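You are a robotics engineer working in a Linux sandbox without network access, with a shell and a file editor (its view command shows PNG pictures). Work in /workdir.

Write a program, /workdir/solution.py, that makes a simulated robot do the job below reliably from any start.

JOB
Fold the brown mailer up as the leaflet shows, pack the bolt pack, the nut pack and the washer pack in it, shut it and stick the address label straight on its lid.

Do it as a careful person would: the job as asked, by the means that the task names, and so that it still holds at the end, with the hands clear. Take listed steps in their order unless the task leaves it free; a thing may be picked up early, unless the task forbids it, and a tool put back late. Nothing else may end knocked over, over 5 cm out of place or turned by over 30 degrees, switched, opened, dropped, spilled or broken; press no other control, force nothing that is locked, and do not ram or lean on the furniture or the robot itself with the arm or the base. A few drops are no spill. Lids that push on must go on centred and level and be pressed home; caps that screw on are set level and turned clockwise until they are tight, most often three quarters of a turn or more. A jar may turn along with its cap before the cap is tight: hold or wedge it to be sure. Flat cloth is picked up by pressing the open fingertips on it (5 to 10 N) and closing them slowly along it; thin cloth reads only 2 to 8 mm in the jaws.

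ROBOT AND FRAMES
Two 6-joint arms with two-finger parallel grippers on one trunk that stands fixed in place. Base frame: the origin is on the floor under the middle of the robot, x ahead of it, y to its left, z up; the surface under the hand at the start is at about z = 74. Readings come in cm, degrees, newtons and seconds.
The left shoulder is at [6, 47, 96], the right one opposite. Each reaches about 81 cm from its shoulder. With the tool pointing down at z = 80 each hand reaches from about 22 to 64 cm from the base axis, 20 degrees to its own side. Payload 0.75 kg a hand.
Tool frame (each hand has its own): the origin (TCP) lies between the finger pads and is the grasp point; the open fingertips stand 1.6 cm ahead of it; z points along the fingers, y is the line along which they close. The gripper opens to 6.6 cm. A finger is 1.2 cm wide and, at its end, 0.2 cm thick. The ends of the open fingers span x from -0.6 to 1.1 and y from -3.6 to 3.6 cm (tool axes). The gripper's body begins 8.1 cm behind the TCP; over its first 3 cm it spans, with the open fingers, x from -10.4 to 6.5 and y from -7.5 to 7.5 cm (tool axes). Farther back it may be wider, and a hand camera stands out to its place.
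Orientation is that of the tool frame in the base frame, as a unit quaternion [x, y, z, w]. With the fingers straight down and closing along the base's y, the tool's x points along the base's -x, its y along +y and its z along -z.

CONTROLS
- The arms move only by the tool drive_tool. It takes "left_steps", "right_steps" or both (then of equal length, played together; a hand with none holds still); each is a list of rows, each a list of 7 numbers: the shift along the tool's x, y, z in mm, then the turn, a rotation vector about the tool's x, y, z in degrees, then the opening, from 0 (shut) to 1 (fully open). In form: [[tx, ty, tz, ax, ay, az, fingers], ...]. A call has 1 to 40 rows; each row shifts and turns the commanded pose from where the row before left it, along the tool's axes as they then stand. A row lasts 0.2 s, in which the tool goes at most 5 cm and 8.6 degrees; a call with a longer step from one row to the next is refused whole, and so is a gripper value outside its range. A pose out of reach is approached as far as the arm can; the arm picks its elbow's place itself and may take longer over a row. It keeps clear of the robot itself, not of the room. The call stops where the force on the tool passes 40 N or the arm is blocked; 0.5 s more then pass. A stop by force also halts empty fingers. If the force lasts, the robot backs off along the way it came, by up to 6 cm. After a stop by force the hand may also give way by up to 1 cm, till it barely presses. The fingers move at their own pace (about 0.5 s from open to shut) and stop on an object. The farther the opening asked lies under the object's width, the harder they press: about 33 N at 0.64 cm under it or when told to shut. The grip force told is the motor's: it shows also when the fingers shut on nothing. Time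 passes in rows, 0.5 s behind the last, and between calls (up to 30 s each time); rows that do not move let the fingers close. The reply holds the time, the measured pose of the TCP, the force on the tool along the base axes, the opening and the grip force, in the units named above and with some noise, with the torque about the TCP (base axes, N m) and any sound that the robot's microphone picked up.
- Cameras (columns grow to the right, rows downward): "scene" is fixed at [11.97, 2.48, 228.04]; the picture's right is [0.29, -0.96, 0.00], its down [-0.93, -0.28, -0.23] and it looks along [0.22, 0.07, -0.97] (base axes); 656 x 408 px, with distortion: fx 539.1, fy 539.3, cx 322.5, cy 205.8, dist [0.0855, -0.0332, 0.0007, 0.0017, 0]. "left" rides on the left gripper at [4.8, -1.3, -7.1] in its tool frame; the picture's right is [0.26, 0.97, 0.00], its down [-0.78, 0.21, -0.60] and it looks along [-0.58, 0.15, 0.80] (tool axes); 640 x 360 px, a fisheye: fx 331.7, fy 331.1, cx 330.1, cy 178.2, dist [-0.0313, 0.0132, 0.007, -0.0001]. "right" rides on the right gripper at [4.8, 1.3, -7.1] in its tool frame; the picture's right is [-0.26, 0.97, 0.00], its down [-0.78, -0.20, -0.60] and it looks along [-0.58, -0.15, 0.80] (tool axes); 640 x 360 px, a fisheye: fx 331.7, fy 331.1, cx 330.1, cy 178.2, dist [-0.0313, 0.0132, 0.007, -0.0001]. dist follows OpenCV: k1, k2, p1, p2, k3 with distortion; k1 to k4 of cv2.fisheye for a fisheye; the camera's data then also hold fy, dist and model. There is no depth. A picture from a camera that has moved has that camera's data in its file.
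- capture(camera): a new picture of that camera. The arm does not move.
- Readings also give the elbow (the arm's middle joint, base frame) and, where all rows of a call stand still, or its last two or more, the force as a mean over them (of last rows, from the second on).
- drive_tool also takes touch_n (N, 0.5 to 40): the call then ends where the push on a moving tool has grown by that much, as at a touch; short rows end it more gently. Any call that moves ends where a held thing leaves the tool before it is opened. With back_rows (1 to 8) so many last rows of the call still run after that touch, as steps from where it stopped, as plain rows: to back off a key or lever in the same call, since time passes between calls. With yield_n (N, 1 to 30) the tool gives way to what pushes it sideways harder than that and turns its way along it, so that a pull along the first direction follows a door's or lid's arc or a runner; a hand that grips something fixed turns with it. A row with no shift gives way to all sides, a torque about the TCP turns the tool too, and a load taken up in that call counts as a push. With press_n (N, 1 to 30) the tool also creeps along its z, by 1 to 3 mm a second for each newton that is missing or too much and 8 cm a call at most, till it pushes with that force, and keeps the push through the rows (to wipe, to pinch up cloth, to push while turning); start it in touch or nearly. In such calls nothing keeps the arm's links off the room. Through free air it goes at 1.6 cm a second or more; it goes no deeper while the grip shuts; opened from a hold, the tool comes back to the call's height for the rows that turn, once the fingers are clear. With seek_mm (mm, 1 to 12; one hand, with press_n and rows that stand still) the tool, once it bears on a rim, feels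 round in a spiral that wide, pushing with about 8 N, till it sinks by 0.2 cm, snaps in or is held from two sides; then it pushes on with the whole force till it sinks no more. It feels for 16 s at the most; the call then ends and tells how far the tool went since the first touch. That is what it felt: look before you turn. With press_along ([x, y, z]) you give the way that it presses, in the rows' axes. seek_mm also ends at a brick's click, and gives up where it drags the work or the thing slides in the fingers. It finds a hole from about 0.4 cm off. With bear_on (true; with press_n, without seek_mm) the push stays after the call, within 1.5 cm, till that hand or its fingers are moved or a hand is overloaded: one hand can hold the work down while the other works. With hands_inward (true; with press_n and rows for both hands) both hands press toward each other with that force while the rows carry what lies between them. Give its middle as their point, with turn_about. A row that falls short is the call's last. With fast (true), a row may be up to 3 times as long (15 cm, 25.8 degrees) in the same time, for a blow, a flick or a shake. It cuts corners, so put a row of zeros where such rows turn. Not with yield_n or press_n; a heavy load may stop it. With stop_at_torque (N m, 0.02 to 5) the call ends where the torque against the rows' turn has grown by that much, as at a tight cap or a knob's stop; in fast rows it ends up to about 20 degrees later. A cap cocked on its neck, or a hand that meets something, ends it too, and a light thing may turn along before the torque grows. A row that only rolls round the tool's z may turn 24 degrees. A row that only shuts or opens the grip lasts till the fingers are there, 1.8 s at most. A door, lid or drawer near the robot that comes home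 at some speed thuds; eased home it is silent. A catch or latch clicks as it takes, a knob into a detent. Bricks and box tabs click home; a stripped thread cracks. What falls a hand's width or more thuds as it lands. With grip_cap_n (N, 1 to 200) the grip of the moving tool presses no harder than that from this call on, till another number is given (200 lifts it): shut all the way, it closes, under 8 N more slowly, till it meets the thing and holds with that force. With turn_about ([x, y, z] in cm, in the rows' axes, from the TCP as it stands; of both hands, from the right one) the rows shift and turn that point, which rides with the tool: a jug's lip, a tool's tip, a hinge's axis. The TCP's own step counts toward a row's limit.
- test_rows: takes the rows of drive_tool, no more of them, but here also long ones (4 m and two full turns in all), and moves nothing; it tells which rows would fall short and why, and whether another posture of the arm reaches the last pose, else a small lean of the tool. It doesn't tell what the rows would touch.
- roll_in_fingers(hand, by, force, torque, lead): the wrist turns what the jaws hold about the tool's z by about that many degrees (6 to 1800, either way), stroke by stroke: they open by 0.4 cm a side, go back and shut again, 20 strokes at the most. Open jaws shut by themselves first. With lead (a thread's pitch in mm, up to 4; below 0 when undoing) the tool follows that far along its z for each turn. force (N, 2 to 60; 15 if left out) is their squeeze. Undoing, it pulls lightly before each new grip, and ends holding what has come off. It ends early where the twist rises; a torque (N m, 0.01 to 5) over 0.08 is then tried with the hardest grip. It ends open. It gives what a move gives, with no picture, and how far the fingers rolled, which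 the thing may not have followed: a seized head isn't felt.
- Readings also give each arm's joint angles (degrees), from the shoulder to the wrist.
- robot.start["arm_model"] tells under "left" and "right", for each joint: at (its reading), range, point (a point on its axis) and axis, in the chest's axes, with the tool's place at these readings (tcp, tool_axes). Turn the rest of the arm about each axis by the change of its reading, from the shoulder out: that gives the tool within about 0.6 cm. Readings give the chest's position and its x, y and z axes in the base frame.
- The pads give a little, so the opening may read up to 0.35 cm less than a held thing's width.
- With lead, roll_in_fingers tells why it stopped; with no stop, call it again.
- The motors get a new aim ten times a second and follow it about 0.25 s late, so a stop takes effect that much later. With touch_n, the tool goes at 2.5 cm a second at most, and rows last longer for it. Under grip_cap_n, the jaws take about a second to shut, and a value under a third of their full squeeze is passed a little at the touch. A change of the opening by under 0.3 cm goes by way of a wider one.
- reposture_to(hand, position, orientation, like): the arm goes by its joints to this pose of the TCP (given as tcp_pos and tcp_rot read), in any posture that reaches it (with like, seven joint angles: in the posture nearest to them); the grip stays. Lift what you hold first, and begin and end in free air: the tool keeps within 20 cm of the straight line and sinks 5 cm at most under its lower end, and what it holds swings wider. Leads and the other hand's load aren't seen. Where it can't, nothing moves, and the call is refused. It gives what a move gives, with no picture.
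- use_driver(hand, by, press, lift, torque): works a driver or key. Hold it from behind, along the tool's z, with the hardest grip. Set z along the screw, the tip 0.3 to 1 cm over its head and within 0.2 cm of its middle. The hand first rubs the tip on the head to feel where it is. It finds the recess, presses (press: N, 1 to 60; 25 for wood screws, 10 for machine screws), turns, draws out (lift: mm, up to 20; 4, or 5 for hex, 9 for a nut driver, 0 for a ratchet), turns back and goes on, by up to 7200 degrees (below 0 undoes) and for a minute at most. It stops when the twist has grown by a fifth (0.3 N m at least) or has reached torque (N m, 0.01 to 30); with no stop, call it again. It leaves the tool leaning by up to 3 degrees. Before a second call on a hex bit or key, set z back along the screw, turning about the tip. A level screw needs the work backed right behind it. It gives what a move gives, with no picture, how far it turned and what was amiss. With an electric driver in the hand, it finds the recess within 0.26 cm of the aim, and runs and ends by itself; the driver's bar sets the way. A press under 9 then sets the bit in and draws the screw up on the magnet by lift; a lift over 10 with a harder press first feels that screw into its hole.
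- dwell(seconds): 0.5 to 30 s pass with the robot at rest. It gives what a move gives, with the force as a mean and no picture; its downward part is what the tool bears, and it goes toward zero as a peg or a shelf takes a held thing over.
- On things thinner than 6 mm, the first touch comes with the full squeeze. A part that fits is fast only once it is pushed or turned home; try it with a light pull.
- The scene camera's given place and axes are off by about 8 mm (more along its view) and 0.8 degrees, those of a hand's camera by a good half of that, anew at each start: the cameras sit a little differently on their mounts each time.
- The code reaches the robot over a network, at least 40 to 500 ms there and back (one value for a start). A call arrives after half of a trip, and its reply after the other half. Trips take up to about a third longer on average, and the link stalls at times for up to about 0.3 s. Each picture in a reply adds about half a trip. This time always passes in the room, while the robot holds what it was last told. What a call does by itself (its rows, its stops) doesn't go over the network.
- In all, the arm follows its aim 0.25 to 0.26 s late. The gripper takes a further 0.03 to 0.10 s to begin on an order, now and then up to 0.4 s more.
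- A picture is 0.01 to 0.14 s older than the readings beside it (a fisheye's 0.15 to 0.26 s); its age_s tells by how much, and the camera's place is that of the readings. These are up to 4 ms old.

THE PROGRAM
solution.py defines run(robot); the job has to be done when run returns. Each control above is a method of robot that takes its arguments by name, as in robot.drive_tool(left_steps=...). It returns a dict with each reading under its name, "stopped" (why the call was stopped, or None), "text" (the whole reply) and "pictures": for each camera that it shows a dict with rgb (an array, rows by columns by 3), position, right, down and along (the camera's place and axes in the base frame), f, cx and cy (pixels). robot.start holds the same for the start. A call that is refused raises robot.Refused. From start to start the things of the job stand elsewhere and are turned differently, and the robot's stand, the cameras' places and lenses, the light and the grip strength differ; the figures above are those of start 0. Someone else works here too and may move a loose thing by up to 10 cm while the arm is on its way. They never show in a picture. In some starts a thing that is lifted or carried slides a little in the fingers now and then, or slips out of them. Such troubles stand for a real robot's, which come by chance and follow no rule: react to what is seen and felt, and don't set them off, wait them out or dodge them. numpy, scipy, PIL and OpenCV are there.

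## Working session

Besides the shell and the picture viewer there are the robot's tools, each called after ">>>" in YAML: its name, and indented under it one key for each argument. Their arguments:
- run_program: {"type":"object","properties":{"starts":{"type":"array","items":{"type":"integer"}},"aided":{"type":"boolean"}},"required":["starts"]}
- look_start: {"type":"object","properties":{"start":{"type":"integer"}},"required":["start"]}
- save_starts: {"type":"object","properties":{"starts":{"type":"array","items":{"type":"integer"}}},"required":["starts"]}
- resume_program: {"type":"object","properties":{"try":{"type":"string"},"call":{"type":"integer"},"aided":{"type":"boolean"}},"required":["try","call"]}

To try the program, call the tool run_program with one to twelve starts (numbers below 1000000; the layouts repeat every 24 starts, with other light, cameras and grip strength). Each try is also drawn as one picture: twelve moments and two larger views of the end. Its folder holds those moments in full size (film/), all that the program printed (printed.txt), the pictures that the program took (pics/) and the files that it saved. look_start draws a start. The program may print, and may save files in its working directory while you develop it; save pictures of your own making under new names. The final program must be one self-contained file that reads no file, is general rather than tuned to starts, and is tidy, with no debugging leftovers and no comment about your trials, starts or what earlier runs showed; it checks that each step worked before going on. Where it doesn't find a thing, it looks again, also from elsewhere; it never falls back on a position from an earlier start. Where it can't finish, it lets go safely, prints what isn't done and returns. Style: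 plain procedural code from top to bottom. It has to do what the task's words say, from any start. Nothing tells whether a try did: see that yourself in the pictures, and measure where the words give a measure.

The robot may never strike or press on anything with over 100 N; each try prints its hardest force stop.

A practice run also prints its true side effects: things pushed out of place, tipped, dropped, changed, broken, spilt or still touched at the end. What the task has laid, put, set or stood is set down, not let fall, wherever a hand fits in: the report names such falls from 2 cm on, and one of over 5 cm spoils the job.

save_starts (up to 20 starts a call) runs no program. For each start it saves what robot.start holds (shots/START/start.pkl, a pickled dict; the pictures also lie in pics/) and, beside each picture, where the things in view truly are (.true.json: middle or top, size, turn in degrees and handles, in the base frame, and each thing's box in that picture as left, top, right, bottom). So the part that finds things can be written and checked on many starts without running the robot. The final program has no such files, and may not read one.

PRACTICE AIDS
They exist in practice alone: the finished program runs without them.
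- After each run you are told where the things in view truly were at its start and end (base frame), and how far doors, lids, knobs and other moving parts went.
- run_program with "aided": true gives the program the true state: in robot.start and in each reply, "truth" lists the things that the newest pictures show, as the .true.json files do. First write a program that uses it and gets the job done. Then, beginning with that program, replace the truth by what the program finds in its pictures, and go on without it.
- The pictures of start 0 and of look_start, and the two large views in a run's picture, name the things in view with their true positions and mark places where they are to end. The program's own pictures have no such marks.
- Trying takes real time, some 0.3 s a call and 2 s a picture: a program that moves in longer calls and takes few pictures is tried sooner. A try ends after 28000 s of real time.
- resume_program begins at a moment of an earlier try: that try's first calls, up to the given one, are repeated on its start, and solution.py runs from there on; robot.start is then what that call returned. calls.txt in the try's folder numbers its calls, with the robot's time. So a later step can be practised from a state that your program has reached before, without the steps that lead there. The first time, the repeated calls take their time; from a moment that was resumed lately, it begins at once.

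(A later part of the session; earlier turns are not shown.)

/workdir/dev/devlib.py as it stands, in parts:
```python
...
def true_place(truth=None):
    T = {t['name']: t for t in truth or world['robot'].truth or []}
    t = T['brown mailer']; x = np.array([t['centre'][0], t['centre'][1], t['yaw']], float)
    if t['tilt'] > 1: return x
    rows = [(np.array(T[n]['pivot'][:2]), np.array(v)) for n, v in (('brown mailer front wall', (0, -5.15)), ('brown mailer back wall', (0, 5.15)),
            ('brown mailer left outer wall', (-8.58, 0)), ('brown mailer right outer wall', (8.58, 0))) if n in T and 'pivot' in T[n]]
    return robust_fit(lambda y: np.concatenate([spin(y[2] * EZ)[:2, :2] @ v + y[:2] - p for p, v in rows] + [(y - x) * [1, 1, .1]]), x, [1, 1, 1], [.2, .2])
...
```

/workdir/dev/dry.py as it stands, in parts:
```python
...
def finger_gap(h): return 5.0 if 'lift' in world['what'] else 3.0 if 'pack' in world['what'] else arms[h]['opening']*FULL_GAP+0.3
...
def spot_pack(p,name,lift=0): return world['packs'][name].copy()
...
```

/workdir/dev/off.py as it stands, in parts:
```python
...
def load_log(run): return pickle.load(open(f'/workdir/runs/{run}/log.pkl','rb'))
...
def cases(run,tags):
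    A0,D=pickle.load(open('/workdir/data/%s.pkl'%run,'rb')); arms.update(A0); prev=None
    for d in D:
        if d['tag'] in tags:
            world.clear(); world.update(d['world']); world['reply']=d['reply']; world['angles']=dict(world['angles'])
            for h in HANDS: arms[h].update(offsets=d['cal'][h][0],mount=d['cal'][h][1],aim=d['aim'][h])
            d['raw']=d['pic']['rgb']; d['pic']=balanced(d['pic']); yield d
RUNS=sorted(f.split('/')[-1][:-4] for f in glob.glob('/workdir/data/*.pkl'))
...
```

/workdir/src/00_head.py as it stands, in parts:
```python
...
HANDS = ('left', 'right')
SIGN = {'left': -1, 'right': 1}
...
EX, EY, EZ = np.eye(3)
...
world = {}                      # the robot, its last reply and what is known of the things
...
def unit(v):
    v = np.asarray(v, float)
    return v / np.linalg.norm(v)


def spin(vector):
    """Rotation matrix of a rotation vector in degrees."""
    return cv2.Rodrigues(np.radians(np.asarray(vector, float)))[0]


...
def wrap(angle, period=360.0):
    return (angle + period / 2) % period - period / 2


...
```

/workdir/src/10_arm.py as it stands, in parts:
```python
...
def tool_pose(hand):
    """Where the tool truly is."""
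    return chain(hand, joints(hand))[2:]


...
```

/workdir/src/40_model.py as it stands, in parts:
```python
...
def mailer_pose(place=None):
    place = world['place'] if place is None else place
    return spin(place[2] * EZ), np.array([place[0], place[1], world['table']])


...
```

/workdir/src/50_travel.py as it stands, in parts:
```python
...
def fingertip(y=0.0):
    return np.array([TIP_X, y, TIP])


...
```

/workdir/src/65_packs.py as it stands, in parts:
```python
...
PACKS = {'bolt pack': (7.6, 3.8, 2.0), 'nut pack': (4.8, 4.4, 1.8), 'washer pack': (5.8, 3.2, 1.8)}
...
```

```bash
cd /workdir; for s in 3 19 21 23; do echo == $s; grep -n -B6 -A3 "STOP" runs/070_start$s/out.txt | cut -c1-170; done; grep -h -E "SETBACK|NOT DONE|MOVED|>>" runs/070_start*/out.txt | cut -c1-110 | sed 's/[0-9]\+/N/g' | sort | uniq -c | sort -rn
```

```text
== 3
29-CHECK lay_the_washer_pack_aside call 82 t 120.2
30-first place [ 34.23  -2.1  -60.  ]
31-stroke 5 5 [29.28 16.73 76.  ] [ 31.11 -16.07  76.  ]
32-   line 88 [ 30.    0.5 273. ] q0.93 err[-0.1  0.2 -0.2] {}
33-89 t132 on l lag[-0.1  0.3 -0.1] F[ 0  2 15] g0.00 r lag[-0.1 -0.2  0.1] F[-3 -4 18] g0.00 | ([29.3, 0.1, 74.2], -87.0, 0) lfe=-0 lbe=0 low=-0 lwt=-0 liw=0 rfe=-0 rbe=
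34-   >> 90 ['stopped in row 5 (right hand): the force on the tool passed its limit at 40 N (the readings are from after the stop); the commanded pose is now the measured
35:90 t133 STOP l lag[ 1.4  3.  -0.1] F[ 1 -6  1] g0.00 r lag[-7.1 -0.8  0.2] F[6 4 1] g0.04 | ([30.5, -1.2, 74.2], -78.0, 0) lfe=0 lbe=0 low=0 lwt=-0 liw=0 rfe=0 rbe=0 r
36-SETBACK slide the blank to its place stopped in row 5 (right hand): the force on the tool passed its limit at 40 N (the readings are from after the stop); the commande
37-   inspect 96 [ 31.3  -1.  282. ] q0.95 err[-0.  -0.  -0.1] {}
38-   inspect 99 [ 31.3  -1.  282.2] q0.95 err[-0.  -0.   0.1] {}
== 19
33-CHECK lay_the_nut_pack_aside call 91 t 123.6
34-first place [ 40.45  -0.1  -85.  ]
35-stroke 12 16 [29.61  4.86 76.14] [ 53.46 -12.47  76.01]
36-   line 97 [47.4 -8.2 53.5] q0.68 err[ 0.1 -0.   0.1] {}
37-98 t137 on l lag[-0.1  0.3 -0.1] F[ 1  1 11] g0.00 r lag[-0.1 -0.2 -0.2] F[-1 -1 12] g0.00 | ([46.9, -7.7, 74.1], 54.0, 0) fw=0 bw=-0 l=-0 tf=-0 lfe=0 llw=0 low=0 rfe=
38-   >> 99 ['stopped in row 23 (left hand): the force on the tool passed its limit at 40 N (the readings are from after the stop); the commanded pose is now the measured
39:99 t142 STOP l lag[-7.5  5.3 -0.2] F[ 6 -5  1] g0.00 r lag[ 3.3 -2.3 -0. ] F[-7 -7  2] g0.00 | ([41.3, -3.1, 74.2], 1.0, 0) fw=0 bw=-0 l=-0 tf=0 lfe=0 low=0 lwt=-0 rfe
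40-SETBACK slide the blank to its place stopped in row 23 (left hand): the force on the tool passed its limit at 40 N (the readings are from after the stop); the commande
41-SETBACK in check slide the blank to its place the left camera cannot get a view of [44. -5. 74.]
42-stroke 12 16 [29.61  4.86 76.14] [ 53.46 -12.47  76.01]
== 21
30-CHECK lay_the_nut_pack_aside call 85 t 147.2
31-first place [ 38.26  -0.9  -75.  ]
32-stroke 9 11 [28.41 12.2  76.13] [ 34.91 -16.35  75.99]
33-   line 91 [33.1 -9.2 12.1] q0.83 err[-0.   0.1 -0.5] {}
34-92 t162 on l lag[-0.1  0.4 -0.1] F[-1  4 20] g0.00 r lag[-0.2 -0.2  0. ] F[ 0  0 16] g0.00 | ([32.9, -9.3, 74.1], 13.0, 0) fw=0 bw=-0 l=-0 tf=-0 lfe=0 llw=0 low=0 rfe=
35-   >> 93 ['stopped in row 23 (left hand): the force on the tool passed its limit at 40 N (the readings are from after the stop); the commanded pose is now the measured
36:93 t167 STOP l lag[-1.3  2.4 -0.3] F[10 -8 -1] g0.05 r lag[-0.3  0.   0. ] F[3 9 2] g0.00 | ([36.1, -0.7, 74.2], -28.0, 0) fw=0 bw=-0 l=0 tf=0 lfe=0 low=0 rfe=0 rbe=0 
37-SETBACK slide the blank to its place stopped in row 23 (left hand): the force on the tool passed its limit at 40 N (the readings are from after the stop); the commande
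38-   inspect 101 [ 36.5  -0.8 -27.7] q0.96 err[-0.  -0.   0.3] {}
39-   inspect 105 [ 36.5  -0.8 -27.5] q0.93 err[0.  0.  0.5] {}
== 23
35-   inspect 104 [ 47.5   2.8 141.2] q0.97 err[-0.   0.   0.2] {}
36-NOT DONE slide the blank to its place
37-stroke 10 15 [52.34  8.43 76.13] [ 33.76 -14.35  76.13]
38-   line 109 [  47.5    2.9 -218.7] q0.92 err[-0.1  0.1  0.3] {}
39-110 t188 on l lag[-0.2  0.  -0.2] F[-5  3 13] g0.00 r lag[-0.2 -0.3 -0.1] F[-4 -5 14] g0.00 | ([47.2, 2.7, 74.2], 141.0, 0) fw=0 bw=-0 l=-0 tf=-0 lfe=0 llw=0 low=0 rfe
40-   >> 111 ['stopped in row 17 (right hand): the force on the tool passed its limit at 40 N (the readings are from after the stop); the commanded pose is now the measur
41:111 t193 STOP l lag[ 1.1  1.  -0. ] F[-2  1 -1] g0.00 r lag[-4.  -3.6 -0.5] F[11  7 -2] g0.02 | ([41.3, 2.7, 74.2], -174.0, 0) fw=0 bw=-0 l=-0 tf=0 lfe=0 lbe=0 llw=0 r
42-SETBACK slide the blank to its place stopped in row 17 (right hand): the force on the tool passed its limit at 40 N (the readings are from after the stop); the command
43-   inspect 117 [  41.6    2.9 -174. ] q0.89 err[-0.   0.1 -0.1] {}
44-   inspect 120 [  41.6    2.9 -174. ] q0.86 err[ 0.  0. -0.] {}
     24    >> N ['heard: click']
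     16 NOT DONE slide the blank to its place
     11 NOT DONE lift the front wall
      5 NOT DONE pack the nut pack
      4    >> N ['stopped in row N (right hand): the held thing left the tool; the commanded pose is now the measur
      3 SETBACK take the label it found no way there; nothing moved
      3 NOT DONE take the label
      2 SETBACK slide the blank to its place stopped in row N (left hand): the force on the tool passed its limit at 
      2    >> N ['stopped in row N (right hand): the held thing left the tool; the commanded pose is now the measure
      2    >> N ['stopped in row N (left hand): the held thing left the tool; the commanded pose is now the measured
      2    >> N ['stopped in row N (left hand): the force on the tool passed its limit at N N (the readings are fro
      1 SETBACK slide the blank to its place stopped in row N (right hand): the force on the tool passed its limit at 
      1 SETBACK slide the blank to its place stopped in row N (right hand): the force on the tool passed its limit at
      1 SETBACK pack the bolt pack the bolt pack is not in the fingers
      1 SETBACK in check slide the blank to its place the left camera cannot get a view of [N. -N. N.]
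      1 NOT DONE pack the washer pack
      1 NOT DONE pack the bolt pack
      1 MOVED washer pack [N.N N.N N.  ] [N.N N.N N.N]
      1 MOVED washer pack [ N.N  N.N N.N] [ N.N  N.N N.N]
      1 MOVED nut pack [N.N N.N N.N] [N.N N.N N.N]
      1 MOVED bolt pack [N.N N.N N.N] [N.N N.N N.N]
      1 MOVED bolt pack [N.N  N.N N.N] [N.N  N.N N.N]
      1    >> N ['stopped in row N (right hand): the force on the tool passed its limit at N N (the readings are fro
      1    >> N ['stopped in row N (right hand): the force on the tool passed its limit at N N (the readings are f
      1    >> N ['stopped in row N (left hand): the held thing left the tool; the commanded pose is now the measure
      1    >> N ['stopped (right hand): the held thing left the tool; the commanded pose is now the measured one']
      1    >> N ['stopped (left hand): the held thing left the tool; the commanded pose is now the measured one']
      1    >> N ["left hand out of reach, approached as far as the arm can: row N (row N: the arm would meet the rob
```

```bash
cd /workdir; sed -n 140,310p src/60_fold.py
```

```text
        move(hand, [raised(backed(astride, 2.5), 1.5), astride], 7)
        settle(hand, 0.2)
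        move(hand, [here(hand, 0.0)] * 3)
        arms[hand]['held'] = world['place']
        turn_wall(hand, 89, 12)
        note('holding', hand)
    let_wall_go(OTHER[hand])


def let_wall_go(hand, by=9.0):
    if arms[hand]['held'] is not None:
        arms[hand]['held'] = None
        clear = backed(here(hand, 2.5), by)
        move(hand, [here(hand, 2.5)] * 3 + [clear, raised(clear, 2)], 9)


def level_mailer(hand):
    """Slacken the grip for a moment, so that the mailer lies flat on the table again."""
    move(hand, [wall_grip(hand, 90, 1.2)] * 5 + [wall_grip(hand, 90)] * 4 + [wall_grip(hand, 90, force=10)])
    check_hold(hand)


def carry(hand, place):
    """Slide the mailer by the gripped wall to this place."""
    places = arms[hand]['held'] + np.outer(np.linspace(0, 1, 6), wrap(place - world['place']))
    move(hand, [wall_grip(hand, world['angles'][arms[hand]['wall']], place=stop) for stop in places], 6, 20)
    world['place'], arms[hand]['held'] = place, places[-1]
    check_hold(hand)


def grip_back_wall(hand):
    """The other hand tips the blank up by its front wall, so that this one can get astride the back wall."""
    holder, lift = OTHER[hand], 4.0 * EZ + 0.2 * EY + 2.0 * SIGN[hand] * EX
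    carry(holder, first_place())
    choose_grip(hand, 'back')
    middle = on_panel('back', (0, 5.15 + arms[hand]['up'], CARD / 2), back=0)
    grip = shifted(wall_grip(hand, 0, FULL_GAP), NO_PUSH, 28 * EX, middle)
    grip = shifted(grip, lift, 12 * EX, -5.15 * EY)
    later = [wall_grip(hand, 60), wall_grip(hand, 85)] + [wall_grip(hand, angle, place=tray_place('right')) for angle in (85, 110, 132)]
    approach(hand, [shifted(grip, 9 * SIGN[hand] * EX), grip] + later)
    move(holder, [shifted(wall_grip(holder, 35), lift)], 6)
    note('tipped', holder)
    check_hold(holder)
    move(hand, [grip], 7)
    move(hand, [here(hand, 0.0)] * 4)
    note('astride', hand, holder)
    arms[hand]['held'] = world['place']
    if not holds(hand):
        arms[hand]['held'] = None
        move(hand, [grip] * 3 + [shifted(grip, 9 * SIGN[hand] * EX)], 7)
        turn_wall(holder, 85)
        mark_leaflet((world['leaflet'][0] - 0.8 * EX, world['leaflet'][1]))
        raise Setback('the fingers missed the back wall')
    let_wall_go(holder, 4.5)
    move(hand, [raised(wall_grip(hand, 50), 2), wall_grip(hand, 60)], 6)
    expect(back=60, front=70)
    go_home(holder)


def flatten_front(hand, most=160):
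    """Press the front wall nearly flat on the floor, so that it springs back no farther than upright."""
    R, first = pointing(hand, 55, 60, 180), world['angles']['front']

    def pose(angle, clear=0.0, force=0.0):
        return at(R, fingertip(), on_panel('front', (SIGN[hand] * 2.0, -9.2, -0.4 - clear), front=angle), 0.0,
                  force * np.array([0, sind(angle), cosd(angle)]))

    start = shifted(pose(first), -2.2 * EY)
    arc = [pose(angle, force=np.interp(angle, [120, 150], [3, 12])) for angle in np.r_[first:most:15, most]]
    approach(hand, [raised(start, 5), start] + arc)
    move(hand, [start], 8)
    settle(hand, 0.2)
    move(hand, arc, 5)
    wait(SET_TIME)
    note('flat', hand, OTHER[hand])
    move(hand, [pose(angle) for angle in np.arange(most, 79, -16)] + [pose(80, 0.6), raised(pose(80, 1.0), 5)], 7)
    expect(front=88)


def fold_ear(hand, wall, most):
    """Push one ear round, past square, with the shut fingers."""
    name, s, toward = '%s %s ear' % (hand, wall), SIGN[hand], -1 if wall == 'front' else 1

    def pose(angle, clear=0.0, force=0.0):
        share = np.clip(angle / 145, 0, 1)
        R = pointing(hand, 5 - 12 * share, 56, -60) if wall == 'front' else pointing(hand, 10, 47, roll)
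        where = on_panel(name, (s * 12.0, toward * 6.5, -0.35 - clear), **{name: angle})
        normal = folded({**world['angles'], name: angle})[name][0][:, 2]
        return at(R, fingertip(), where, 0.0, force * normal)

    first = world['angles'][name] - 6
    for roll in (-100, -112, -124, -136):
        poses = [raised(shifted(pose(first, 1.2), (s * EX + toward * EY) * 2), 4), pose(first, 1.2)]
        poses += [pose(angle, force=2) for angle in np.r_[first:most:15, most]]
        if fit_postures(hand, poses):
            break
    say('roll', roll)
    approach(hand, poses)
    move(hand, poses[1:2], 8)
    settle(hand, 0.2)
    move(hand, poses[2:], 5)
    wait(SET_TIME)
    note(name, hand)
    move(hand, [pose(angle) for angle in np.arange(most, 69, -15)] + [pose(70, 0.5), backed(pose(70, 0.5), 4), raised(backed(pose(70, 0.5), 7), 3)], 9)
    expect(**{name: 88})


def raise_side(hand):
    """The other hand tilts the mailer by the wall that it holds; this one reaches under a side and pushes it upright."""
    holder, s, name = OTHER[hand], SIGN[hand], hand + ' outer'
    R = pointing(hand, 45, 34, 180)

    def pose(angle, clear=0.0, force=0.0):
        return at(R, fingertip(), on_panel(name, (s * 13.0, -2.8, -0.4 - clear), **{name: angle}), 0.0,
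                  force * np.array([-s * sind(angle), 0, cosd(angle)]))

    under = at(R, fingertip(), (s * 14.0, -3.6, 1.2), 0.0)
    outside = shifted(under, -3.9 * EY)
    arc = [pose(angle, force=2) for angle in (35, 50, 65, 80, 94)]
    approach(hand, [raised(outside, 5), outside, under] + arc)
    move(hand, [outside], 8)
    move(holder, [shifted(wall_grip(holder, 90), NO_PUSH, -9 * s * EY, -8.58 * s * EX)], 6, 10)
    note('lifted', holder)
    move(hand, [under], 6)
    play({hand: plan(hand, arc[:1], 3), holder: plan(holder, [wall_grip(holder, 90, force=12)], 5, 10)})
    note('lowered', holder, hand)
    move(hand, arc[1:], 5)
    wait(SET_TIME)
    note('raised', hand)
    move(hand, [pose(70), pose(50), pose(45, 0.5), backed(pose(45, 0.5), 8)], 8)
    level_mailer(holder)
    expect(**{name: 48})


def roll_side(hand):
    """Roll a side's inner half over the ears, pinch the two halves together and press the tab into its slot."""
    s, holder = SIGN[hand], OTHER[hand]

    def pose(X, z, elevation, gap, force=0.0):
        """The outer fingertip is at X and z, or as far out from there as the wall's top keeps a finger that leans in."""
        R = spin(np.interp(elevation, [30, 80], [0, 33]) * EX) @ pointing(hand, 0, elevation, -90)
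        return at(R, fingertip(-s * gap / 2), (s * (X + (5.2 - z) * max(0.0, -cosd(elevation))), -0.5, z), gap, -force * EZ)

    def rolled(top, inner, force):
        spot = on_panel(hand + ' inner', (s * 16.9, 0, 0), **{hand + ' outer': 90, hand + ' top': top, hand + ' inner': inner})
        across, up = 8.73 - s * spot[0], spot[2] - 2.8
        return pose(8.73, 2.8, np.degrees(np.arctan2(across, up * 1.1)), np.hypot(across, up), force)

    for steeper in (0, 2, 4, 6):
        first = pose(14.4, 2.6, 29 + steeper, 0.0)
        over = [pose(X, z, elevation + steeper, gap) for X, z, elevation, gap in
                ((13.0, 3.6, 31, 0.0), (11.8, 4.4, 32, 1.5), (12.3, 3.5, 31, 6.0), (10.6, 3.1, 31, 6.0), (9.2, 2.9, 33, 5.5))]
        if fit_postures(hand, [first] + over):
            break
    say('steeper', steeper)
    over += [rolled(60, 10, 2), rolled(88, 10, 3), rolled(97, 25, 3), rolled(97, 42, 2)]
    low = [pose(8.85, 2.3, 92, 3.1), pose(8.85, 1.3, 90, 3.3)]
    closing = [pose(8.73, 1.3, 90 - 2 * (2.8 - gap), gap) for gap in np.arange(2.8, 0.5, -0.3)]
    beside = shifted(first, -8.5 * EY + 0.5 * EZ)
    approach(hand, [raised(beside, 4), beside, first] + over + low)
    move(hand, [beside, first], 7)
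    move(hand, over, 4, 20)
    note('rolled', hand)
    move(hand, low, 3, 20)
    note('low', hand)
    move(hand, closing + [(*closing[-1][:2], 0.0, NO_PUSH)] * 2, 3)
    note('pinched', hand, holder)
    move(hand, [(*pose(8.73, 1.0, 90, 1.0)[:2], 0.0, -10 * EZ)] * 3, 3, grip_cap_n=6)
    note('pressed', hand, holder)
    move(hand, [pose(9.2, 1.5, 90, 2.2)] * 2 + [pose(9.3, 9, 90, 2.2)], 6, grip_cap_n=200)
    expect(**{hand + part: 90 for part in (' outer', ' top', ' inner', ' front ear', ' back ear')}, front=90)
```

```bash
cd /workdir; cat > /tmp/t2.py <<'E'
exec(open('/workdir/dev/off.py').read())
import re
for run in sorted(glob.glob('/workdir/runs/0[67][09]_start*')):
    name=run.split('/')[-1]
    try: txt=open(run+'/out.txt').read()
    except: continue
    ns=[int(m) for m in re.findall(r'^(\d+) t\d+ on l',txt,re.M)]
    if not ns: continue
    log={e['n']:e for e in load_log(name)}
    for n in ns:
        a,b=log[n],log[n+1]
        s=name+' %d'%n
        for h in HANDS:
            sh=np.array([6,-47*SIGN[h],0]); p0=np.array(a['r'][h+'_tcp_pos']); p1=np.array(b['r'][h+'_tcp_pos'])
            rows=np.array(b['k'][h+'_steps']); R=Rotation.from_quat(a['r'][h+'_tcp_rot']).as_matrix()
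            k=re.search(r'in row (\d+)',b['r']['text']); k=int(k[1]) if k and b['r']['stopped'] else len(rows)-3
            d=R@rows[max(0,k-4):k,:3].sum(0); out=unit((p1-sh)*[1,1,0])
            s+=' | %s lean %2.0f r%2.0f out %5.2f F0 %2.0f F%s'%(h[0],np.degrees(np.arcsin(R[:,2]@out)),np.linalg.norm((p1-sh)[:2]),unit(d)@out,a['r'][h+'_ft_force'][2],np.round(b['r'][h+'_ft_force']).astype(int))
        print(s,(b['r']['stopped'] or '')[11:32])
E
python3 /tmp/t2.py
```

```text
069_start0 106 | l lean 17 r47 out  0.42 F0 12 F[-13   2  10] | r lean 17 r48 out -0.88 F0 12 F[9 4 4] 
069_start0 122 | l lean  3 r48 out  0.44 F0 12 F[-10   4  11] | r lean  1 r48 out -0.08 F0 12 F[8 5 2] 
069_start1 92 | l lean -0 r44 out -0.06 F0 12 F[ 3 -6  2] | r lean -1 r47 out  0.97 F0 14 F[-10  -6   8] 
069_start1 108 | l lean -0 r43 out -0.33 F0 12 F[ 9 -4  2] | r lean -1 r47 out  0.74 F0 11 F[-10  -6   9] 
069_start11 93 | l lean  1 r41 out  0.80 F0 15 F[-4 10 11] | r lean  0 r47 out  0.53 F0 14 F[-10  -4   9] 
069_start13 93 | l lean  0 r40 out -0.85 F0 10 F[ 3 -8  1] | r lean  1 r48 out  0.31 F0 13 F[ -6 -10   9] 
069_start16 79 | l lean -0 r41 out -0.70 F0 11 F[ 6 -5  4] | r lean -1 r47 out  0.99 F0 13 F[-9 -7  5] 
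069_start16 95 | l lean -0 r41 out -0.14 F0 13 F[ 7 -3  3] | r lean -1 r47 out  0.86 F0 10 F[-9 -5  5] 
069_start17 104 | l lean -9 r40 out  0.20 F0 10 F[-9  4 11] | r lean -1 r48 out  0.96 F0  9 F[-9 -7  5] 
069_start17 120 | l lean -2 r40 out  0.06 F0 15 F[ 4 -3  1] | r lean -0 r48 out  0.85 F0  9 F[-8 -6  5] 
069_start2 96 | l lean -3 r41 out -0.50 F0 11 F[ 4 -8  2] | r lean  2 r48 out  0.83 F0 15 F[ -7 -10   8] 
069_start4 91 | l lean 17 r46 out -0.01 F0 14 F[-2 13 13] | r lean 16 r64 out  1.00 F0 16 F[-12 -11   9] 
069_start4 107 | l lean  1 r47 out -0.55 F0 11 F[ 9 -3  3] | r lean -1 r47 out  0.30 F0 12 F[-10  -4  10] 
069_start5 91 | l lean 15 r63 out  0.98 F0 13 F[-12  11   8] | r lean -2 r45 out  0.32 F0 12 F[-3 -9  8] 
069_start5 107 | l lean -9 r55 out  0.92 F0 10 F[-14   9   7] | r lean 14 r44 out -0.46 F0 14 F[7 2 4] 
069_start5 123 | l lean -0 r43 out  0.27 F0 11 F[-4 -1  8] | r lean -3 r47 out -0.84 F0 12 F[8 4 4] 
069_start6 91 | l lean -1 r51 out  0.36 F0 12 F[ 1  5 10] | r lean 16 r62 out  0.93 F0 13 F[-11 -13   8] 
069_start6 107 | l lean -5 r41 out  0.15 F0 10 F[-1  9  8] | r lean 16 r58 out  0.99 F0 16 F[-10 -10   8] 
069_start6 123 | l lean -1 r39 out  0.11 F0 13 F[ 0  8 10] | r lean  0 r47 out  0.84 F0 11 F[-10  -7   7] 
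069_start6 139 | l lean -6 r39 out  0.12 F0 12 F[ 5 -1  3] | r lean -0 r47 out  0.90 F0 12 F[-10  -7   6] 
069_start8 103 | l lean 15 r62 out  0.98 F0 15 F[-15  11   9] | r lean 14 r46 out  0.06 F0 15 F[ 0 -8  9] 
069_start8 119 | l lean 14 r64 out  0.93 F0 15 F[-14  13   8] | r lean 15 r46 out  0.03 F0 12 F[ -1 -10  11] 
069_start8 135 | l lean -0 r47 out  0.49 F0 13 F[-11   5   8] | r lean -1 r47 out -0.37 F0 12 F[9 5 3] 
069_start9 135 | l lean  0 r40 out  0.10 F0 10 F[ 3 -2  1] | r lean  3 r49 out  0.60 F0 12 F[-10  -5   7] 
069_start9 151 | l lean  0 r40 out -0.20 F0 10 F[ 5 -6  0] | r lean  3 r49 out  0.41 F0 11 F[-9 -4  5] 
070_start10 73 | l lean 15 r63 out  0.94 F0 15 F[-14  13   8] | r lean 16 r47 out  0.38 F0 14 F[ 0 -9 10] 
070_start10 89 | l lean 15 r59 out  1.00 F0 16 F[-11  10   8] | r lean  0 r45 out -0.17 F0 10 F[7 7 0] 
070_start10 102 | l lean -1 r44 out  0.58 F0 12 F[-8  6  8] | r lean  1 r48 out -0.24 F0 12 F[7 9 2] 
070_start12 90 | l lean 16 r65 out  0.83 F0 19 F[-12  16  10] | r lean -1 r48 out  0.75 F0 10 F[ -4 -11   5] 
070_start12 106 | l lean 17 r63 out  0.94 F0 16 F[-11  13   9] | r lean  2 r48 out  0.41 F0 10 F[ -3 -10   7] 
070_start12 122 | l lean -7 r40 out  0.08 F0 11 F[-8  4 10] | r lean  1 r48 out -0.90 F0 11 F[10  6  3] 
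070_start14 81 | l lean -2 r44 out  0.30 F0 12 F[-2 10  7] | r lean 13 r62 out  0.94 F0 18 F[-13 -13   8] 
070_start14 94 | l lean -1 r41 out -0.08 F0 11 F[ 6 -5  0] | r lean -3 r47 out  0.65 F0 14 F[-11  -5   6] 
070_start15 92 | l lean  0 r47 out  0.56 F0 13 F[-9  4  8] | r lean -1 r47 out  0.95 F0 13 F[-9 -5  5] 
070_start18 112 | l lean  3 r40 out -0.81 F0 14 F[ 6 -5  5] | r lean -10 r42 out  0.97 F0 12 F[-7 -8  7] 
070_start18 125 | l lean -3 r41 out  0.18 F0 14 F[0 5 5] | r lean -3 r48 out  0.96 F0 11 F[-10  -6   7] 
070_start19 98 | l lean 14 r53 out  1.00 F0 11 F[ 6 -5  1] | r lean  0 r50 out -0.31 F0 12 F[-7 -7  2] row 23 (left hand): t
070_start19 120 | l lean 14 r61 out  0.98 F0 16 F[-12   9  10] | r lean  0 r45 out -0.19 F0 10 F[-1 -7  9] 
070_start20 84 | l lean -2 r46 out -0.03 F0 12 F[ 5 -7  3] | r lean -1 r47 out  0.26 F0 10 F[-4 -8 10] 
070_start21 92 | l lean 15 r61 out  0.81 F0 20 F[10 -8 -1] | r lean -1 r49 out  0.22 F0 16 F[3 9 2] row 23 (left hand): t
070_start21 113 | l lean -1 r57 out  0.99 F0 15 F[-13  10   8] | r lean -1 r44 out -0.37 F0 13 F[5 3 3] 
070_start21 126 | l lean -1 r43 out  0.86 F0 12 F[-7  6  7] | r lean -0 r48 out  0.04 F0 16 F[3 8 2] 
070_start22 88 | l lean 16 r63 out  1.00 F0 15 F[-12   7   7] | r lean -8 r38 out  0.53 F0 14 F[-3 -7  8] 
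070_start22 104 | l lean -10 r55 out  0.99 F0 10 F[-15  10   4] | r lean -2 r47 out -0.26 F0 14 F[ 3 -1  6] 
070_start22 120 | l lean -9 r55 out  0.94 F0 11 F[-15   9   7] | r lean -2 r43 out -0.39 F0 14 F[6 2 4] 
070_start22 133 | l lean -0 r42 out  0.43 F0 14 F[-8  4  8] | r lean -2 r47 out -0.85 F0 14 F[9 5 5] 
070_start23 97 | l lean -1 r44 out -0.51 F0 13 F[ 7 -4  3] | r lean 29 r68 out  0.72 F0 13 F[-12 -13   9] 
070_start23 110 | l lean 16 r50 out -0.14 F0 13 F[-2  1 -1] | r lean 15 r57 out  0.98 F0 14 F[11  7 -2] row 17 (right hand): 
070_start23 127 | l lean -1 r46 out  0.02 F0 10 F[-2  9  9] | r lean 15 r64 out  0.93 F0 16 F[-14 -13   7] 
070_start3 89 | l lean -1 r38 out  0.32 F0 15 F[ 1 -6  1] | r lean -2 r41 out  0.63 F0 18 F[6 4 1] row 5 (right hand): t
070_start3 106 | l lean -1 r39 out  0.44 F0 13 F[ 2  3 10] | r lean -2 r46 out  0.77 F0 17 F[-11  -5  10] 
070_start3 119 | l lean -7 r39 out  0.62 F0 11 F[-1  9 10] | r lean -2 r47 out  0.79 F0 16 F[-10  -7  11] 
070_start7 95 | l lean -4 r45 out  0.10 F0 11 F[-8  2  8] | r lean -3 r46 out  0.64 F0 13 F[ -6 -10  10] 
070_start7 108 | l lean -3 r46 out  0.67 F0 10 F[-10   5   7] | r lean -2 r46 out  0.36 F0 12 F[-9 -4 10] 
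```

```bash
cd /workdir; cat > /tmp/t3.py <<'E'
import re,glob,sys,numpy as np
pat=sys.argv[1]
E={};A={}
for f in sorted(glob.glob('/workdir/runs/%s_start*/out.txt'%pat)):
    for l in open(f):
        m=re.match(r'\s+(inspect|line|watch) (\d+) \[.*?\] q([\d.]+) err\[(.*?)\] (\{.*\})',l)
        if m:
            e=np.array(m[4].split(),float); q=float(m[3]); d=eval(m[5]); E.setdefault(m[1],[]).append((q,*e))
            if np.hypot(*e[:2])>0.6 or abs(e[2])>2.5 or q<0.62: print(f.split('/')[-2][4:],l.strip()[:140])
            for k,(a,b) in d.items():
                if b!='?':
                    A.setdefault(k.replace('left ','').replace('right ',''),[]).append(a-b)
                    if abs(a-b)>12: print('  ANG',f.split('/')[-2][4:],m[2],k,a,b)
for k,v in E.items():
    v=np.array(v); print(k,len(v),'q',np.percentile(v[:,0],[5,50]).round(2),'mean',v[:,1:].mean(0).round(2),'sd',v[:,1:].std(0).round(2))
for k,v in A.items(): print(k,len(v),np.mean(v).round(1),np.std(v).round(1),end='; ')
E
python3 /tmp/t3.py 070; echo; grep -h -E "slip|label on lid" runs/070_start*/out.txt | cut -c1-80 | paste - - 
```

```text
start19 line 107 [47.6 -7.6 53. ] q0.14 err[ 5.8 -4.1 52.4] {}
  ANG start21 347 left top 99 81
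start23 line 180 [ 42.    1.9 -93.9] q0.94 err[ 0.3  1.1 -0.7] {}
start3 line 170 [ 35.   -0.5 -60.7] q0.92 err[-0.4  0.6 -0.1] {}
start3 watch 360 [ 42.8  -2.9 -92.7] q0.55 err[-0.  -0.6  0.1] {}
line 87 q [0.75 0.88] mean [0.07 0.06 0.54] sd [0.64 0.5  5.63]
inspect 297 q [0.81 0.93] mean [-0.05  0.04  0.2 ] sd [0.14 0.13 0.5 ]
watch 66 q [0.86 0.96] mean [ 0.09  0.08 -0.16] sd [0.19 0.15 0.5 ]
front 59 0.2 1.5; back 98 0.5 0.6; front ear 12 -1.8 2.2; inner 12 -8.3 0.8; lid 91 -1.0 0.9; wing 42 -1.7 1.1; top 1 18.0 0.0; 
   slip [-0.05  0.23 -0.55]	   label on lid 1.0 [ -0.12  -0.18 178.9 ]
   slip [ 0.4   0.13 -0.33]	   label on lid 1.0 [ -0.2   -0.15 178.9 ]
   slip [ 0.21 -0.04 -0.38]	   label on lid 1.0 [ -0.22   0.11 179.21]
   slip [-0.03 -0.23 -0.5 ]	   label on lid 1.0 [ -0.08  -0.12 178.92]
   slip [ 0.42 -0.18 -0.98]	   label on lid 1.0 [ -0.06   0.03 179.22]
   slip [-0.1  -0.01 -0.9 ]	   label on lid 1.0 [  0.08   0.16 178.24]
   slip [ 0.07  0.35 -0.29]	   label on lid 1.0 [ -0.21  -0.29 179.47]
   slip [ 0.29  0.18 -0.2 ]	   label on lid 1.0 [ -0.3   -0.31 178.45]
   slip [-0.46 -0.37 -1.53]	   label on lid 1.0 [  0.11  -0.13 179.53]
   slip [-0.37  0.39 -0.29]	   label on lid 1.0 [ -0.07  -0.18 179.22]
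```

```bash
cd /workdir; cat > /tmp/t4.py <<'E'
exec(open('/workdir/dev/off.py').read())
import re
for run in sorted(glob.glob('/workdir/runs/%s_start*'%sys.argv[1])):
    name=run.split('/')[-1]; txt=open(run+'/out.txt').read()
    s=name[4:]
    for m in re.finditer(r'in hand (\w+) pack (None|\[.*?\]) \(np.float64\((.*?)\), np.float64\((.*?)\), np.float64\((.*?)\)',txt): s+=' %s%s'%(m[1][0],'None' if m[2]=='None' else wrap(np.array(m[2][1:-1].split(),float)-np.array([m[3],m[4],m[5]],float),180).round(1))
    log=load_log(name); 
    last=[e for e in log if e.get('tag')=='packed'][-1]; T={t['name']:t for t in last['r']['truth']}
    t=true_place(last['r']['truth'])
    s+=' || '+' '.join('%s%s%d/%d'%(n[0],(spin(-t[2]*EZ)@(np.array(T[n]['centre'])-[t[0],t[1],74])).round(1),wrap(T[n]['yaw']-t[2]-90,180),T[n]['tilt']) for n in PACKS if n in T)
    print(s)
E
python3 /tmp/t4.py 070; grep -n -B8 -A12 "not in the fingers" runs/070_start21/out.txt | cut -c1-150;  grep -n -B9 "NOT DONE pack the washer" runs/070_start*/out.txt | cut -c1-170
```

```text
start10 b[0.1 0.4 0.3] n[0.3 0.1 0.1] wNone || b[-3.   0.9  1.3]0/0 n[2.9 0.7 1.2]-1/0 w[-2.4  0.7  3.2]0/0
start12 b[-0.4 -0.1 -0. ] n[ 0.4 -0.2  1. ] w[0.1 0.2 0.4] || b[-3.2  1.1  1.3]-2/0 n[2.6 1.  1.2]-1/0 w[-2.8  1.2  3.2]-1/0
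start14 b[-0.7  0.2 -0.2] n[ 0.3 -0.1  0.2] w[-0.1  0.5 -0.3] || b[-3.2  1.1  1.3]-1/0 n[2.7 0.8 1.2]0/0 w[-2.7  0.7  3.2]0/0
start15 b[-0.4  0.5 -0.3] n[-0.3  0.2 -0.1] w[-0.2  0.2  0.1] || b[-2.9  1.1  1.3]-1/0 n[2.7 0.8 1.2]0/0 w[-2.9  0.9  3.2]0/0
start18 b[-0.3 -0.1  1.4] n[ 0.8 -0.3  1. ] w[ 0.4  0.2 -0.9] || b[-3.1  1.1  1.3]0/0 n[2.8 1.1 1.2]-2/0 w[-2.7  1.1  3.2]-1/0
start19 b[-0.1 -0.2 -1.3] n[-0.1  0.1  0.4] w[0.  0.2 0.2] || b[-3.1  0.9  1.3]0/0 n[2.6 0.8 1.2]0/0 w[-2.9  0.9  3.2]0/0
start20 b[-0.6 -0.  -0.8] n[-0.1  0.1  0.7] w[ 0.2  0.3 -0.2] || b[-3.4  0.8  1.3]0/0 n[2.8 0.8 1.2]-1/0 w[-2.7  1.   3.2]-1/0
start21 b[ 0.2  0.4 -0.8] n[0.  0.1 0.3] w[-0.  -0.  -0.1] || b[-3.1  0.9  1.3]-1/0 n[2.8 0.6 1.2]-1/0 w[-2.7  1.1  3.2]-1/0
start22 b[-0.3  0.1 -1.5] n[ 0.5 -0.3  1.5] w[-0.1  0.2  0.5] || b[-3.3  0.6  1.3]0/0 n[2.6 0.4 1.2]0/0 w[-3.   0.8  3.2]0/0
start23 b[-0.5  0.5 -0.6] n[-0.1  0.1  0.7] w[ 0.1  0.3 -0.6] || b[-3.   0.7  1.3]0/0 n[2.8 0.6 1.2]-1/0 w[-2.6  0.8  3.2]0/0
start3 b[0.6 4.2 1. ] || b[-2.4  0.4  1.3]1/0 n[-45.2  10.3   0.9]29/0 w[-45.2  -8.7   0.9]29/0
start7 b[ 0.2  0.2 -1.4] n[-0.2  0.1 -0.3] w[-0.2  0.4 -0.2] || b[-2.9  0.6  1.3]-1/0 n[2.6 0.7 1.2]0/0 w[-2.7  0.7  3.2]0/0
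137-347 t727 DONE roll the left wall in  | ([44.8, -0.5, 74.2], -90.0, 0) fw=90 bw=86 lfe=89 lwt=81 liw=98 rfe=89 rbe=89 row=89 rwt=94 riw=85
138-CHECK roll_the_left_wall_in call 347 t 726.7
139-   inspect 353 [ 43.1   2.9 -90.2] q0.96 err[-0.1  0.1  0.9] {}
140-353 t737 DONE move the mailer  | ([42.9, 2.8, 74.2], -91.0, 0) fw=90 bw=86 lfe=89 lwt=81 liw=98 rfe=89 rbe=89 row=89 rwt=94 riw=85
141-CHECK move_the_mailer call 353 t 736.8
142-   packs 361 [('b', [55.9, 42.0, 24.7], [-0.3, 0.2, -0.1])]
143-363 t756 gripped l lag[ 0. -0.  0.] F[-10   1   3] g3.75 | ([42.7, 2.3, 74.1], -88.0, 0) tf=0 rfe=89 rbe=89 rlw=-1 row=89 rwt=94 riw=85
144-   >> 365 ['stopped in row 9 (left hand): the held thing left the tool; the commanded pose is now the measured one']
145:SETBACK pack the bolt pack the bolt pack is not in the fingers
146-   packs 380 [('b', None, '')]
147-   packs 384 [('b', [52.9, 37.1, 20.9], [-0.3, 0.2, 0.1])]
148-NOT DONE pack the bolt pack
149-   packs 390 [('b', [52.9, 37.1, 21.0], [-0.3, 0.1, 0.2])]
150-392 t799 gripped l lag[ 0.1 -0.   0.1] F[-4  1  4] g3.75 | ([42.7, 2.3, 74.1], -88.0, 0) l=-1 tf=0 rfe=89 rbe=89 rlw=-1 row=89 rwt=94 riw=85
151-   watch 398 [ 43.1   2.5 -89.3] q0.90 err[ 0.2  0.2 -1. ] {}
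152-   in hand bolt pack [43.71  5.87 -0.16] (np.float64(43.55698625517472), np.float64(5.427543653673868), np.float64(0.6754329111753634), 6.8)
153-403 t815 over l lag[-0.   0.1 -0.1] F[-4  7  2] g3.75 | ([42.7, 2.3, 74.1], -88.0, 0) fw=89 bw=86 l=-1 lfe=89 lbe=89 llw=-0 low=90 lwt=81 liw=98 r
154-404 t817 down l lag[ 0.1 -0.   0.4] F[-5  9 10] g3.75 | ([42.9, 2.1, 74.1], -88.0, 0) fw=89 bw=86 l=-1 lfe=89 lbe=89 llw=-0 low=90 lwt=81 liw=98 r
155-   packs 407 [('b', [43.8, 5.4, 0.1], [-0.0, 0.1, 0.3])]
156-407 t822 DONE pack the bolt pack  | ([42.8, 2.2, 74.1], -89.0, 0) fw=89 bw=86 l=-1 tf=0 lfe=89 lbe=89 llw=-0 low=90 lwt=81 liw=98
157-CHECK pack_the_bolt_pack call 407 t 822.5
runs/070_start20/out.txt-141-372 t610 gripped l lag[ 0.1 -0.1  0.3] F[-6  0  4] g3.10 | ([42.0, 1.7, 74.1], -89.0, 0) l=1 tf=-0 rfe=89 rbe=89 rlw=-1 row=89 rwt=94 riw=85
runs/070_start20/out.txt-142-375 t615 over l lag[0.  0.1 0. ] F[ 6  0 -5] g3.10 | ([42.0, 1.7, 74.1], -89.0, 0) l=1 tf=-0 rfe=89 rbe=89 rlw=-1 row=89 rwt=94 riw=85
runs/070_start20/out.txt-143-376 t617 down l lag[-0.1 -0.   0.4] F[-1  2 14] g3.10 | ([42.0, 1.7, 74.1], -89.0, 0) l=1 tf=-0 rfe=89 rbe=89 rlw=-1 row=89 rwt=94 riw=85
runs/070_start20/out.txt-144-   packs 379 [('w', [36.7, 42.5, 24.7], [-0.0, -0.4, -0.0])]
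runs/070_start20/out.txt-145-   packs 379 [('w', [37.0, 42.8, 24.8], [0.2, -0.1, 0.1])]
runs/070_start20/out.txt-146-   packs 388 [('w', None, '')]
runs/070_start20/out.txt-147-   packs 393 [('w', None, '')]
runs/070_start20/out.txt-148-   packs 396 [('w', None, '')]
runs/070_start20/out.txt-149-   packs 399 [('w', [36.7, 43.1, 24.6], [-0.0, 0.2, -0.1])]
runs/070_start20/out.txt:150:NOT DONE pack the washer pack
```

```bash
cd /workdir; cat src/70_lid.py
```

```text
# ---------------------------------------------------------------- shutting the lid

def lid_point(X, forward, up):
    """A point given from the lid's crease: toward the inside and along the lid."""
    return on_panel('lid', (X, 10.15 + up, CARD / 2 + forward))


def lid_axes(angle):
    return spin((angle + world['angles']['lid'] + world['angles']['back'] - 90) * EX)


def roll_flap(hand):
    """Take the flap from the side and turn it about its crease."""
    def pose(angle, gap=0.0, force=0.0):
        where = lid_point(4.8 * SIGN[hand], 3.05 * sind(angle), 10 + 3.05 * cosd(angle))
        return at(lid_axes(angle) @ pointing(hand, 0, 0, 0), fingertip(), where, gap, force * unit((lid_point(0, 0, 0) - where) * [0, 1, 1]))

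    first = world['angles']['flap']
    arc = [pose(angle, force=np.interp(angle, [0, 20], [0, 4])) for angle in np.r_[first:112:15, 112]]
    approach(hand, [backed(pose(first, 5.0), 7), pose(first, 5.0)] + arc)
    move(hand, [pose(first, 5.0)], 8)
    settle(hand, 0.2)
    move(hand, [pose(first)] * 4 + arc, 5)
    note('flap', hand, OTHER[hand])
    wait(SET_TIME)
    move(hand, [pose(angle) for angle in np.r_[112:60:-13, 60]] + [pose(60, 1.5)] * 3 + [backed(pose(60, 1.5), 6)], 9)
    expect(flap=63, back=86)


def turn_wing(hand):
    """Take a wing from the side and turn it past square."""
    name = hand + ' wing'

    def pose(angle, gap=0.0):
        where = lid_point(SIGN[hand] * (7.47 + 2.3 * cosd(angle)), 2.3 * sind(angle), 5.4)
        return at(lid_axes(0) @ pointing(hand, angle, 20, 180), fingertip(), where, gap)

    first = world['angles'][name]
    arc = [pose(angle) for angle in np.r_[first:110:12, 110]]
    approach(hand, [raised(backed(pose(first, 4.5), 1), 7), pose(first, 4.5)] + arc)
    move(hand, [pose(first, 4.5)], 8)
    settle(hand, 0.2)
    move(hand, arc[:1] * 4 + arc, 5, 25)
    note('turned', hand, OTHER[hand])
    wait(SET_TIME)
    move(hand, [pose(angle) for angle in np.arange(110, 60, -12)] + [pose(62, 1.6)] * 3 + [backed(pose(62, 1.6), 6)], 8)
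    expect(**{name: 62}, back=86)


def pinch_wing(hand):
    """The front finger pushes the wing on round; the rear one backs the lid."""
    R = lid_axes(0) @ pointing(hand, 0, 26, 180)

    def pose(angle, clear=0.0):
        X = 7.47 + 2.9 * cosd(angle) + (0.4 + clear) * sind(angle)
        forward = 2.9 * sind(angle) - (0.3 + clear) * cosd(angle)
        gap = forward + np.interp(angle, [118, 135], [1.5, 0.2])
        return at(R, fingertip(-gap / 2 * np.sign(R[1, 1])), lid_point(X * SIGN[hand], forward, 5.2), gap, (-SIGN[hand] * 1.5 * (angle > 80), 0, 0))

    start = shifted(pose(70), 2.5 * SIGN[hand] * EX)
    arc = [pose(angle) for angle in (70, 85, 100, 115, 128, 140, 152, 163, 172)]
    approach(hand, [raised(backed(start, 3), 2), start] + arc)
    move(hand, [start], 8)
    settle(hand, 0.2)
    move(hand, arc, 4)
    wait(SET_TIME)
    note('wing', hand)
    clear = shifted((*arc[-3][:2], FULL_GAP, NO_PUSH), -1.3 * EY)
    move(hand, [clear, clear, backed(clear, 9)], 8)
    expect(**{hand + ' wing': 96}, back=86)


def on_lid(hand, lid, lean, gap, force=0.0):
    """The pose in which the rear fingertip lies on the lid when that is at this angle."""
    R = spin(lean * EX) @ pointing(hand, 0, 45, 180)
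    where = on_panel('lid', (0.5 * SIGN[hand], 17.85, -0.15), lid=lid, back=92)
    return at(R, fingertip(gap / 2 * np.sign(R[1, 1])), where, gap, -force * EZ)


def press_home(hand, poses):
    move(hand, poses, 3)
    note('home', hand)
    wait(SET_TIME)
    let_go(hand)
    expect(lid=92, flap=88, back=90, front=86)


def lead_lid_down(hand):
    """With one fingertip on the flap and the other behind the lid, squeeze the flap in and lead the lid down; then press it home."""
    holder, lid = OTHER[hand], world['angles']['lid']

    def pose(lid, flap, gap=2.4, force=0.0):
        """The front fingertip is on the flap."""
        R = spin(max(-3, lid - 32) * EX) @ pointing(hand, 0, 45, 180)
        where = on_panel('flap', (0.5 * SIGN[hand], 22.45, -0.05), lid=lid, flap=flap, back=np.interp(lid, [0, 15], [86, 92]))
        return at(R, fingertip(-gap / 2 * np.sign(R[1, 1])), where, gap, -force * EZ)

    first = raised(pose(lid, world['angles']['flap'], 3.8), 1.0)
    held = [pose(max(angle, lid + 2), flap, gap, 1) for angle, flap, gap in ((12, 72, 3.8), (21, 86, 3.8), (25, 100, 3.3), (27, 111, 2.85), (29, 120, 2.4))]
    free = [pose(angle, 120, force=2) for angle in (42, 52, 59, 64, 69) if angle > lid + 4]
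    home = [on_lid(hand, *step) for step in ((72, 14, 3.8, 3), (76, 8, 5.8, 4), (84, 7, 5.8, 6), (90, 7, 5.8, 9), (91, 7, 5.8, 11))]
    line_up(hand, [backed(first, 6), first] + held + free + home)
    move(hand, [first], 8)
    settle(hand, 0.2)
    move(hand, held, 4)
    note('lid', hand, holder)
    if holds(holder):
        turn_wall(holder, 85, 3)
        let_wall_go(holder)
    move(hand, free, 4)
    note('entered', hand)
    press_home(hand, home)


def shut_lid(hand):
    """Shut the lid; if its flap is in the tray already, it only needs pressing."""
    lid = world['angles']['lid']
    if lid < 20:
        hold(OTHER[hand], 'high')
    if lid < 58:
        return lead_lid_down(hand)
    poses = [on_lid(hand, angle, 7, 5.8, np.interp(angle, [70, 91], [2, 12])) for angle in np.linspace(min(lid, 88), 91, 5)]
    line_up(hand, [raised(poses[0], 5)] + poses)
    move(hand, [raised(poses[0], 1.2)], 6)
    settle(hand, 0.2)
    press_home(hand, poses)
```

```bash
cd /workdir; python3 dev/mkdata.py runs/070_start* >/dev/null 2>&1; ls data | tail -13 | tr '\n' ' '; cat > /tmp/t5.py <<'E'
exec(open('/workdir/dev/off.py').read())
for run in RUNS:
    if not run.startswith('070'): continue
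    s=run
    for d in cases(run,['pack held']):
        g=finger_gap('left'); name=min(PACKS,key=lambda n:abs(PACKS[n][1]-0.08-g))
        p,R=tool_pose('left'); tips=p+R@fingertip()
        place=spot_pack(d['pic'],name,tips[2]-world['table']-PACKS[name][2]+1.05)
        T={t['name']:t for t in d['pic'].get('truth') or d.get('truth') or []}
        ax=mailer_pose()[0][:2,:2]
        tr=(np.array(T[name]['centre'][:2])+world['frame'][:2]-tips[:2])@ax if name in T else None
        s+=' | %s %s true %s tilt %s'%(name[0],None if place is None else ((place[:2]-tips[:2])@ax).round(1),None if tr is None else tr.round(1),T.get(name,{}).get('tilt'))
    print(s)
E
python3 /tmp/t5.py
```

```text
069_start9.pkl 070_start10.pkl 070_start12.pkl 070_start14.pkl 070_start15.pkl 070_start18.pkl 070_start19.pkl 070_start20.pkl 070_start21.pkl 070_start22.pkl 070_start23.pkl 070_start3.pkl 070_start7.pkl 070_start10 | b [ 0. -0.] true [ 0.1 -0. ] tilt 1 | n [-0. -0.] true [ 0.  -0.2] tilt 0 | w None true [ 0.  -0.1] tilt 1
070_start12 | b [-0.   0.2] true [-0.   0.3] tilt 0 | n [-0.   0.2] true [-0.   0.5] tilt 0 | w [-0.1  0.2] true [-0.1  0.4] tilt 0
070_start14 | b [0.  0.1] true [-0.   0.3] tilt 1 | n [-0.  -0.1] true [0.  0.2] tilt 0 | w [-0.  -0.1] true [0.  0.1] tilt 0
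070_start15 | b [ 0. -0.] true [0.  0.3] tilt 0 | n [-0.  -0.1] true [0.  0.2] tilt 1 | w [ 0.  -0.1] true [0.  0.2] tilt 0
070_start18 | b [0.1 0.2] true [0.3 0.7] tilt 0 | n [0.1 0.4] true [0.3 0.9] tilt 0 | w [0.1 0.2] true [0.3 0.8] tilt 0
070_start19 | b [-0.  -0.2] true [-0.1  0. ] tilt 0 | n [-0.  -0.1] true [-0.1  0.1] tilt 0 | w [-0.  -0.3] true [-0.1 -0.1] tilt 0
070_start20 | b [-0. -0.] true [0.1 0.1] tilt 1 | n [ 0.  -0.2] true [0.1 0. ] tilt 1 | w [-0.  0.] true [0.2 0.3] tilt 1
070_start21 | b [0.1 0.2] true [0.1 0.2] tilt 0 | n [0.  0.1] true [ 0.1 -0. ] tilt 4 | w [0.  0.1] true [0.2 0.1] tilt 2
070_start22 | b [-0.1 -0.1] true [0.  0.1] tilt 0 | n [-0.1 -0.1] true [0. 0.] tilt 0 | w [-0.  0.] true [0.1 0.2] tilt 0
070_start23 | b [ 0. -0.] true [0.1 0.1] tilt 0 | n [ 0.  -0.2] true [ 0.1 -0.1] tilt 1 | w [0.1 0. ] true [0.1 0.1] tilt 0
070_start3 | b [-0.1 -0.2] true [-0.1  0.2] tilt 0
070_start7 | b [-0.1 -0.2] true [-0.  -0.1] tilt 0 | n [-0.  -0.2] true [-0.  -0.1] tilt 0 | w [-0.  -0.1] true [ 0. -0.] tilt 0
```

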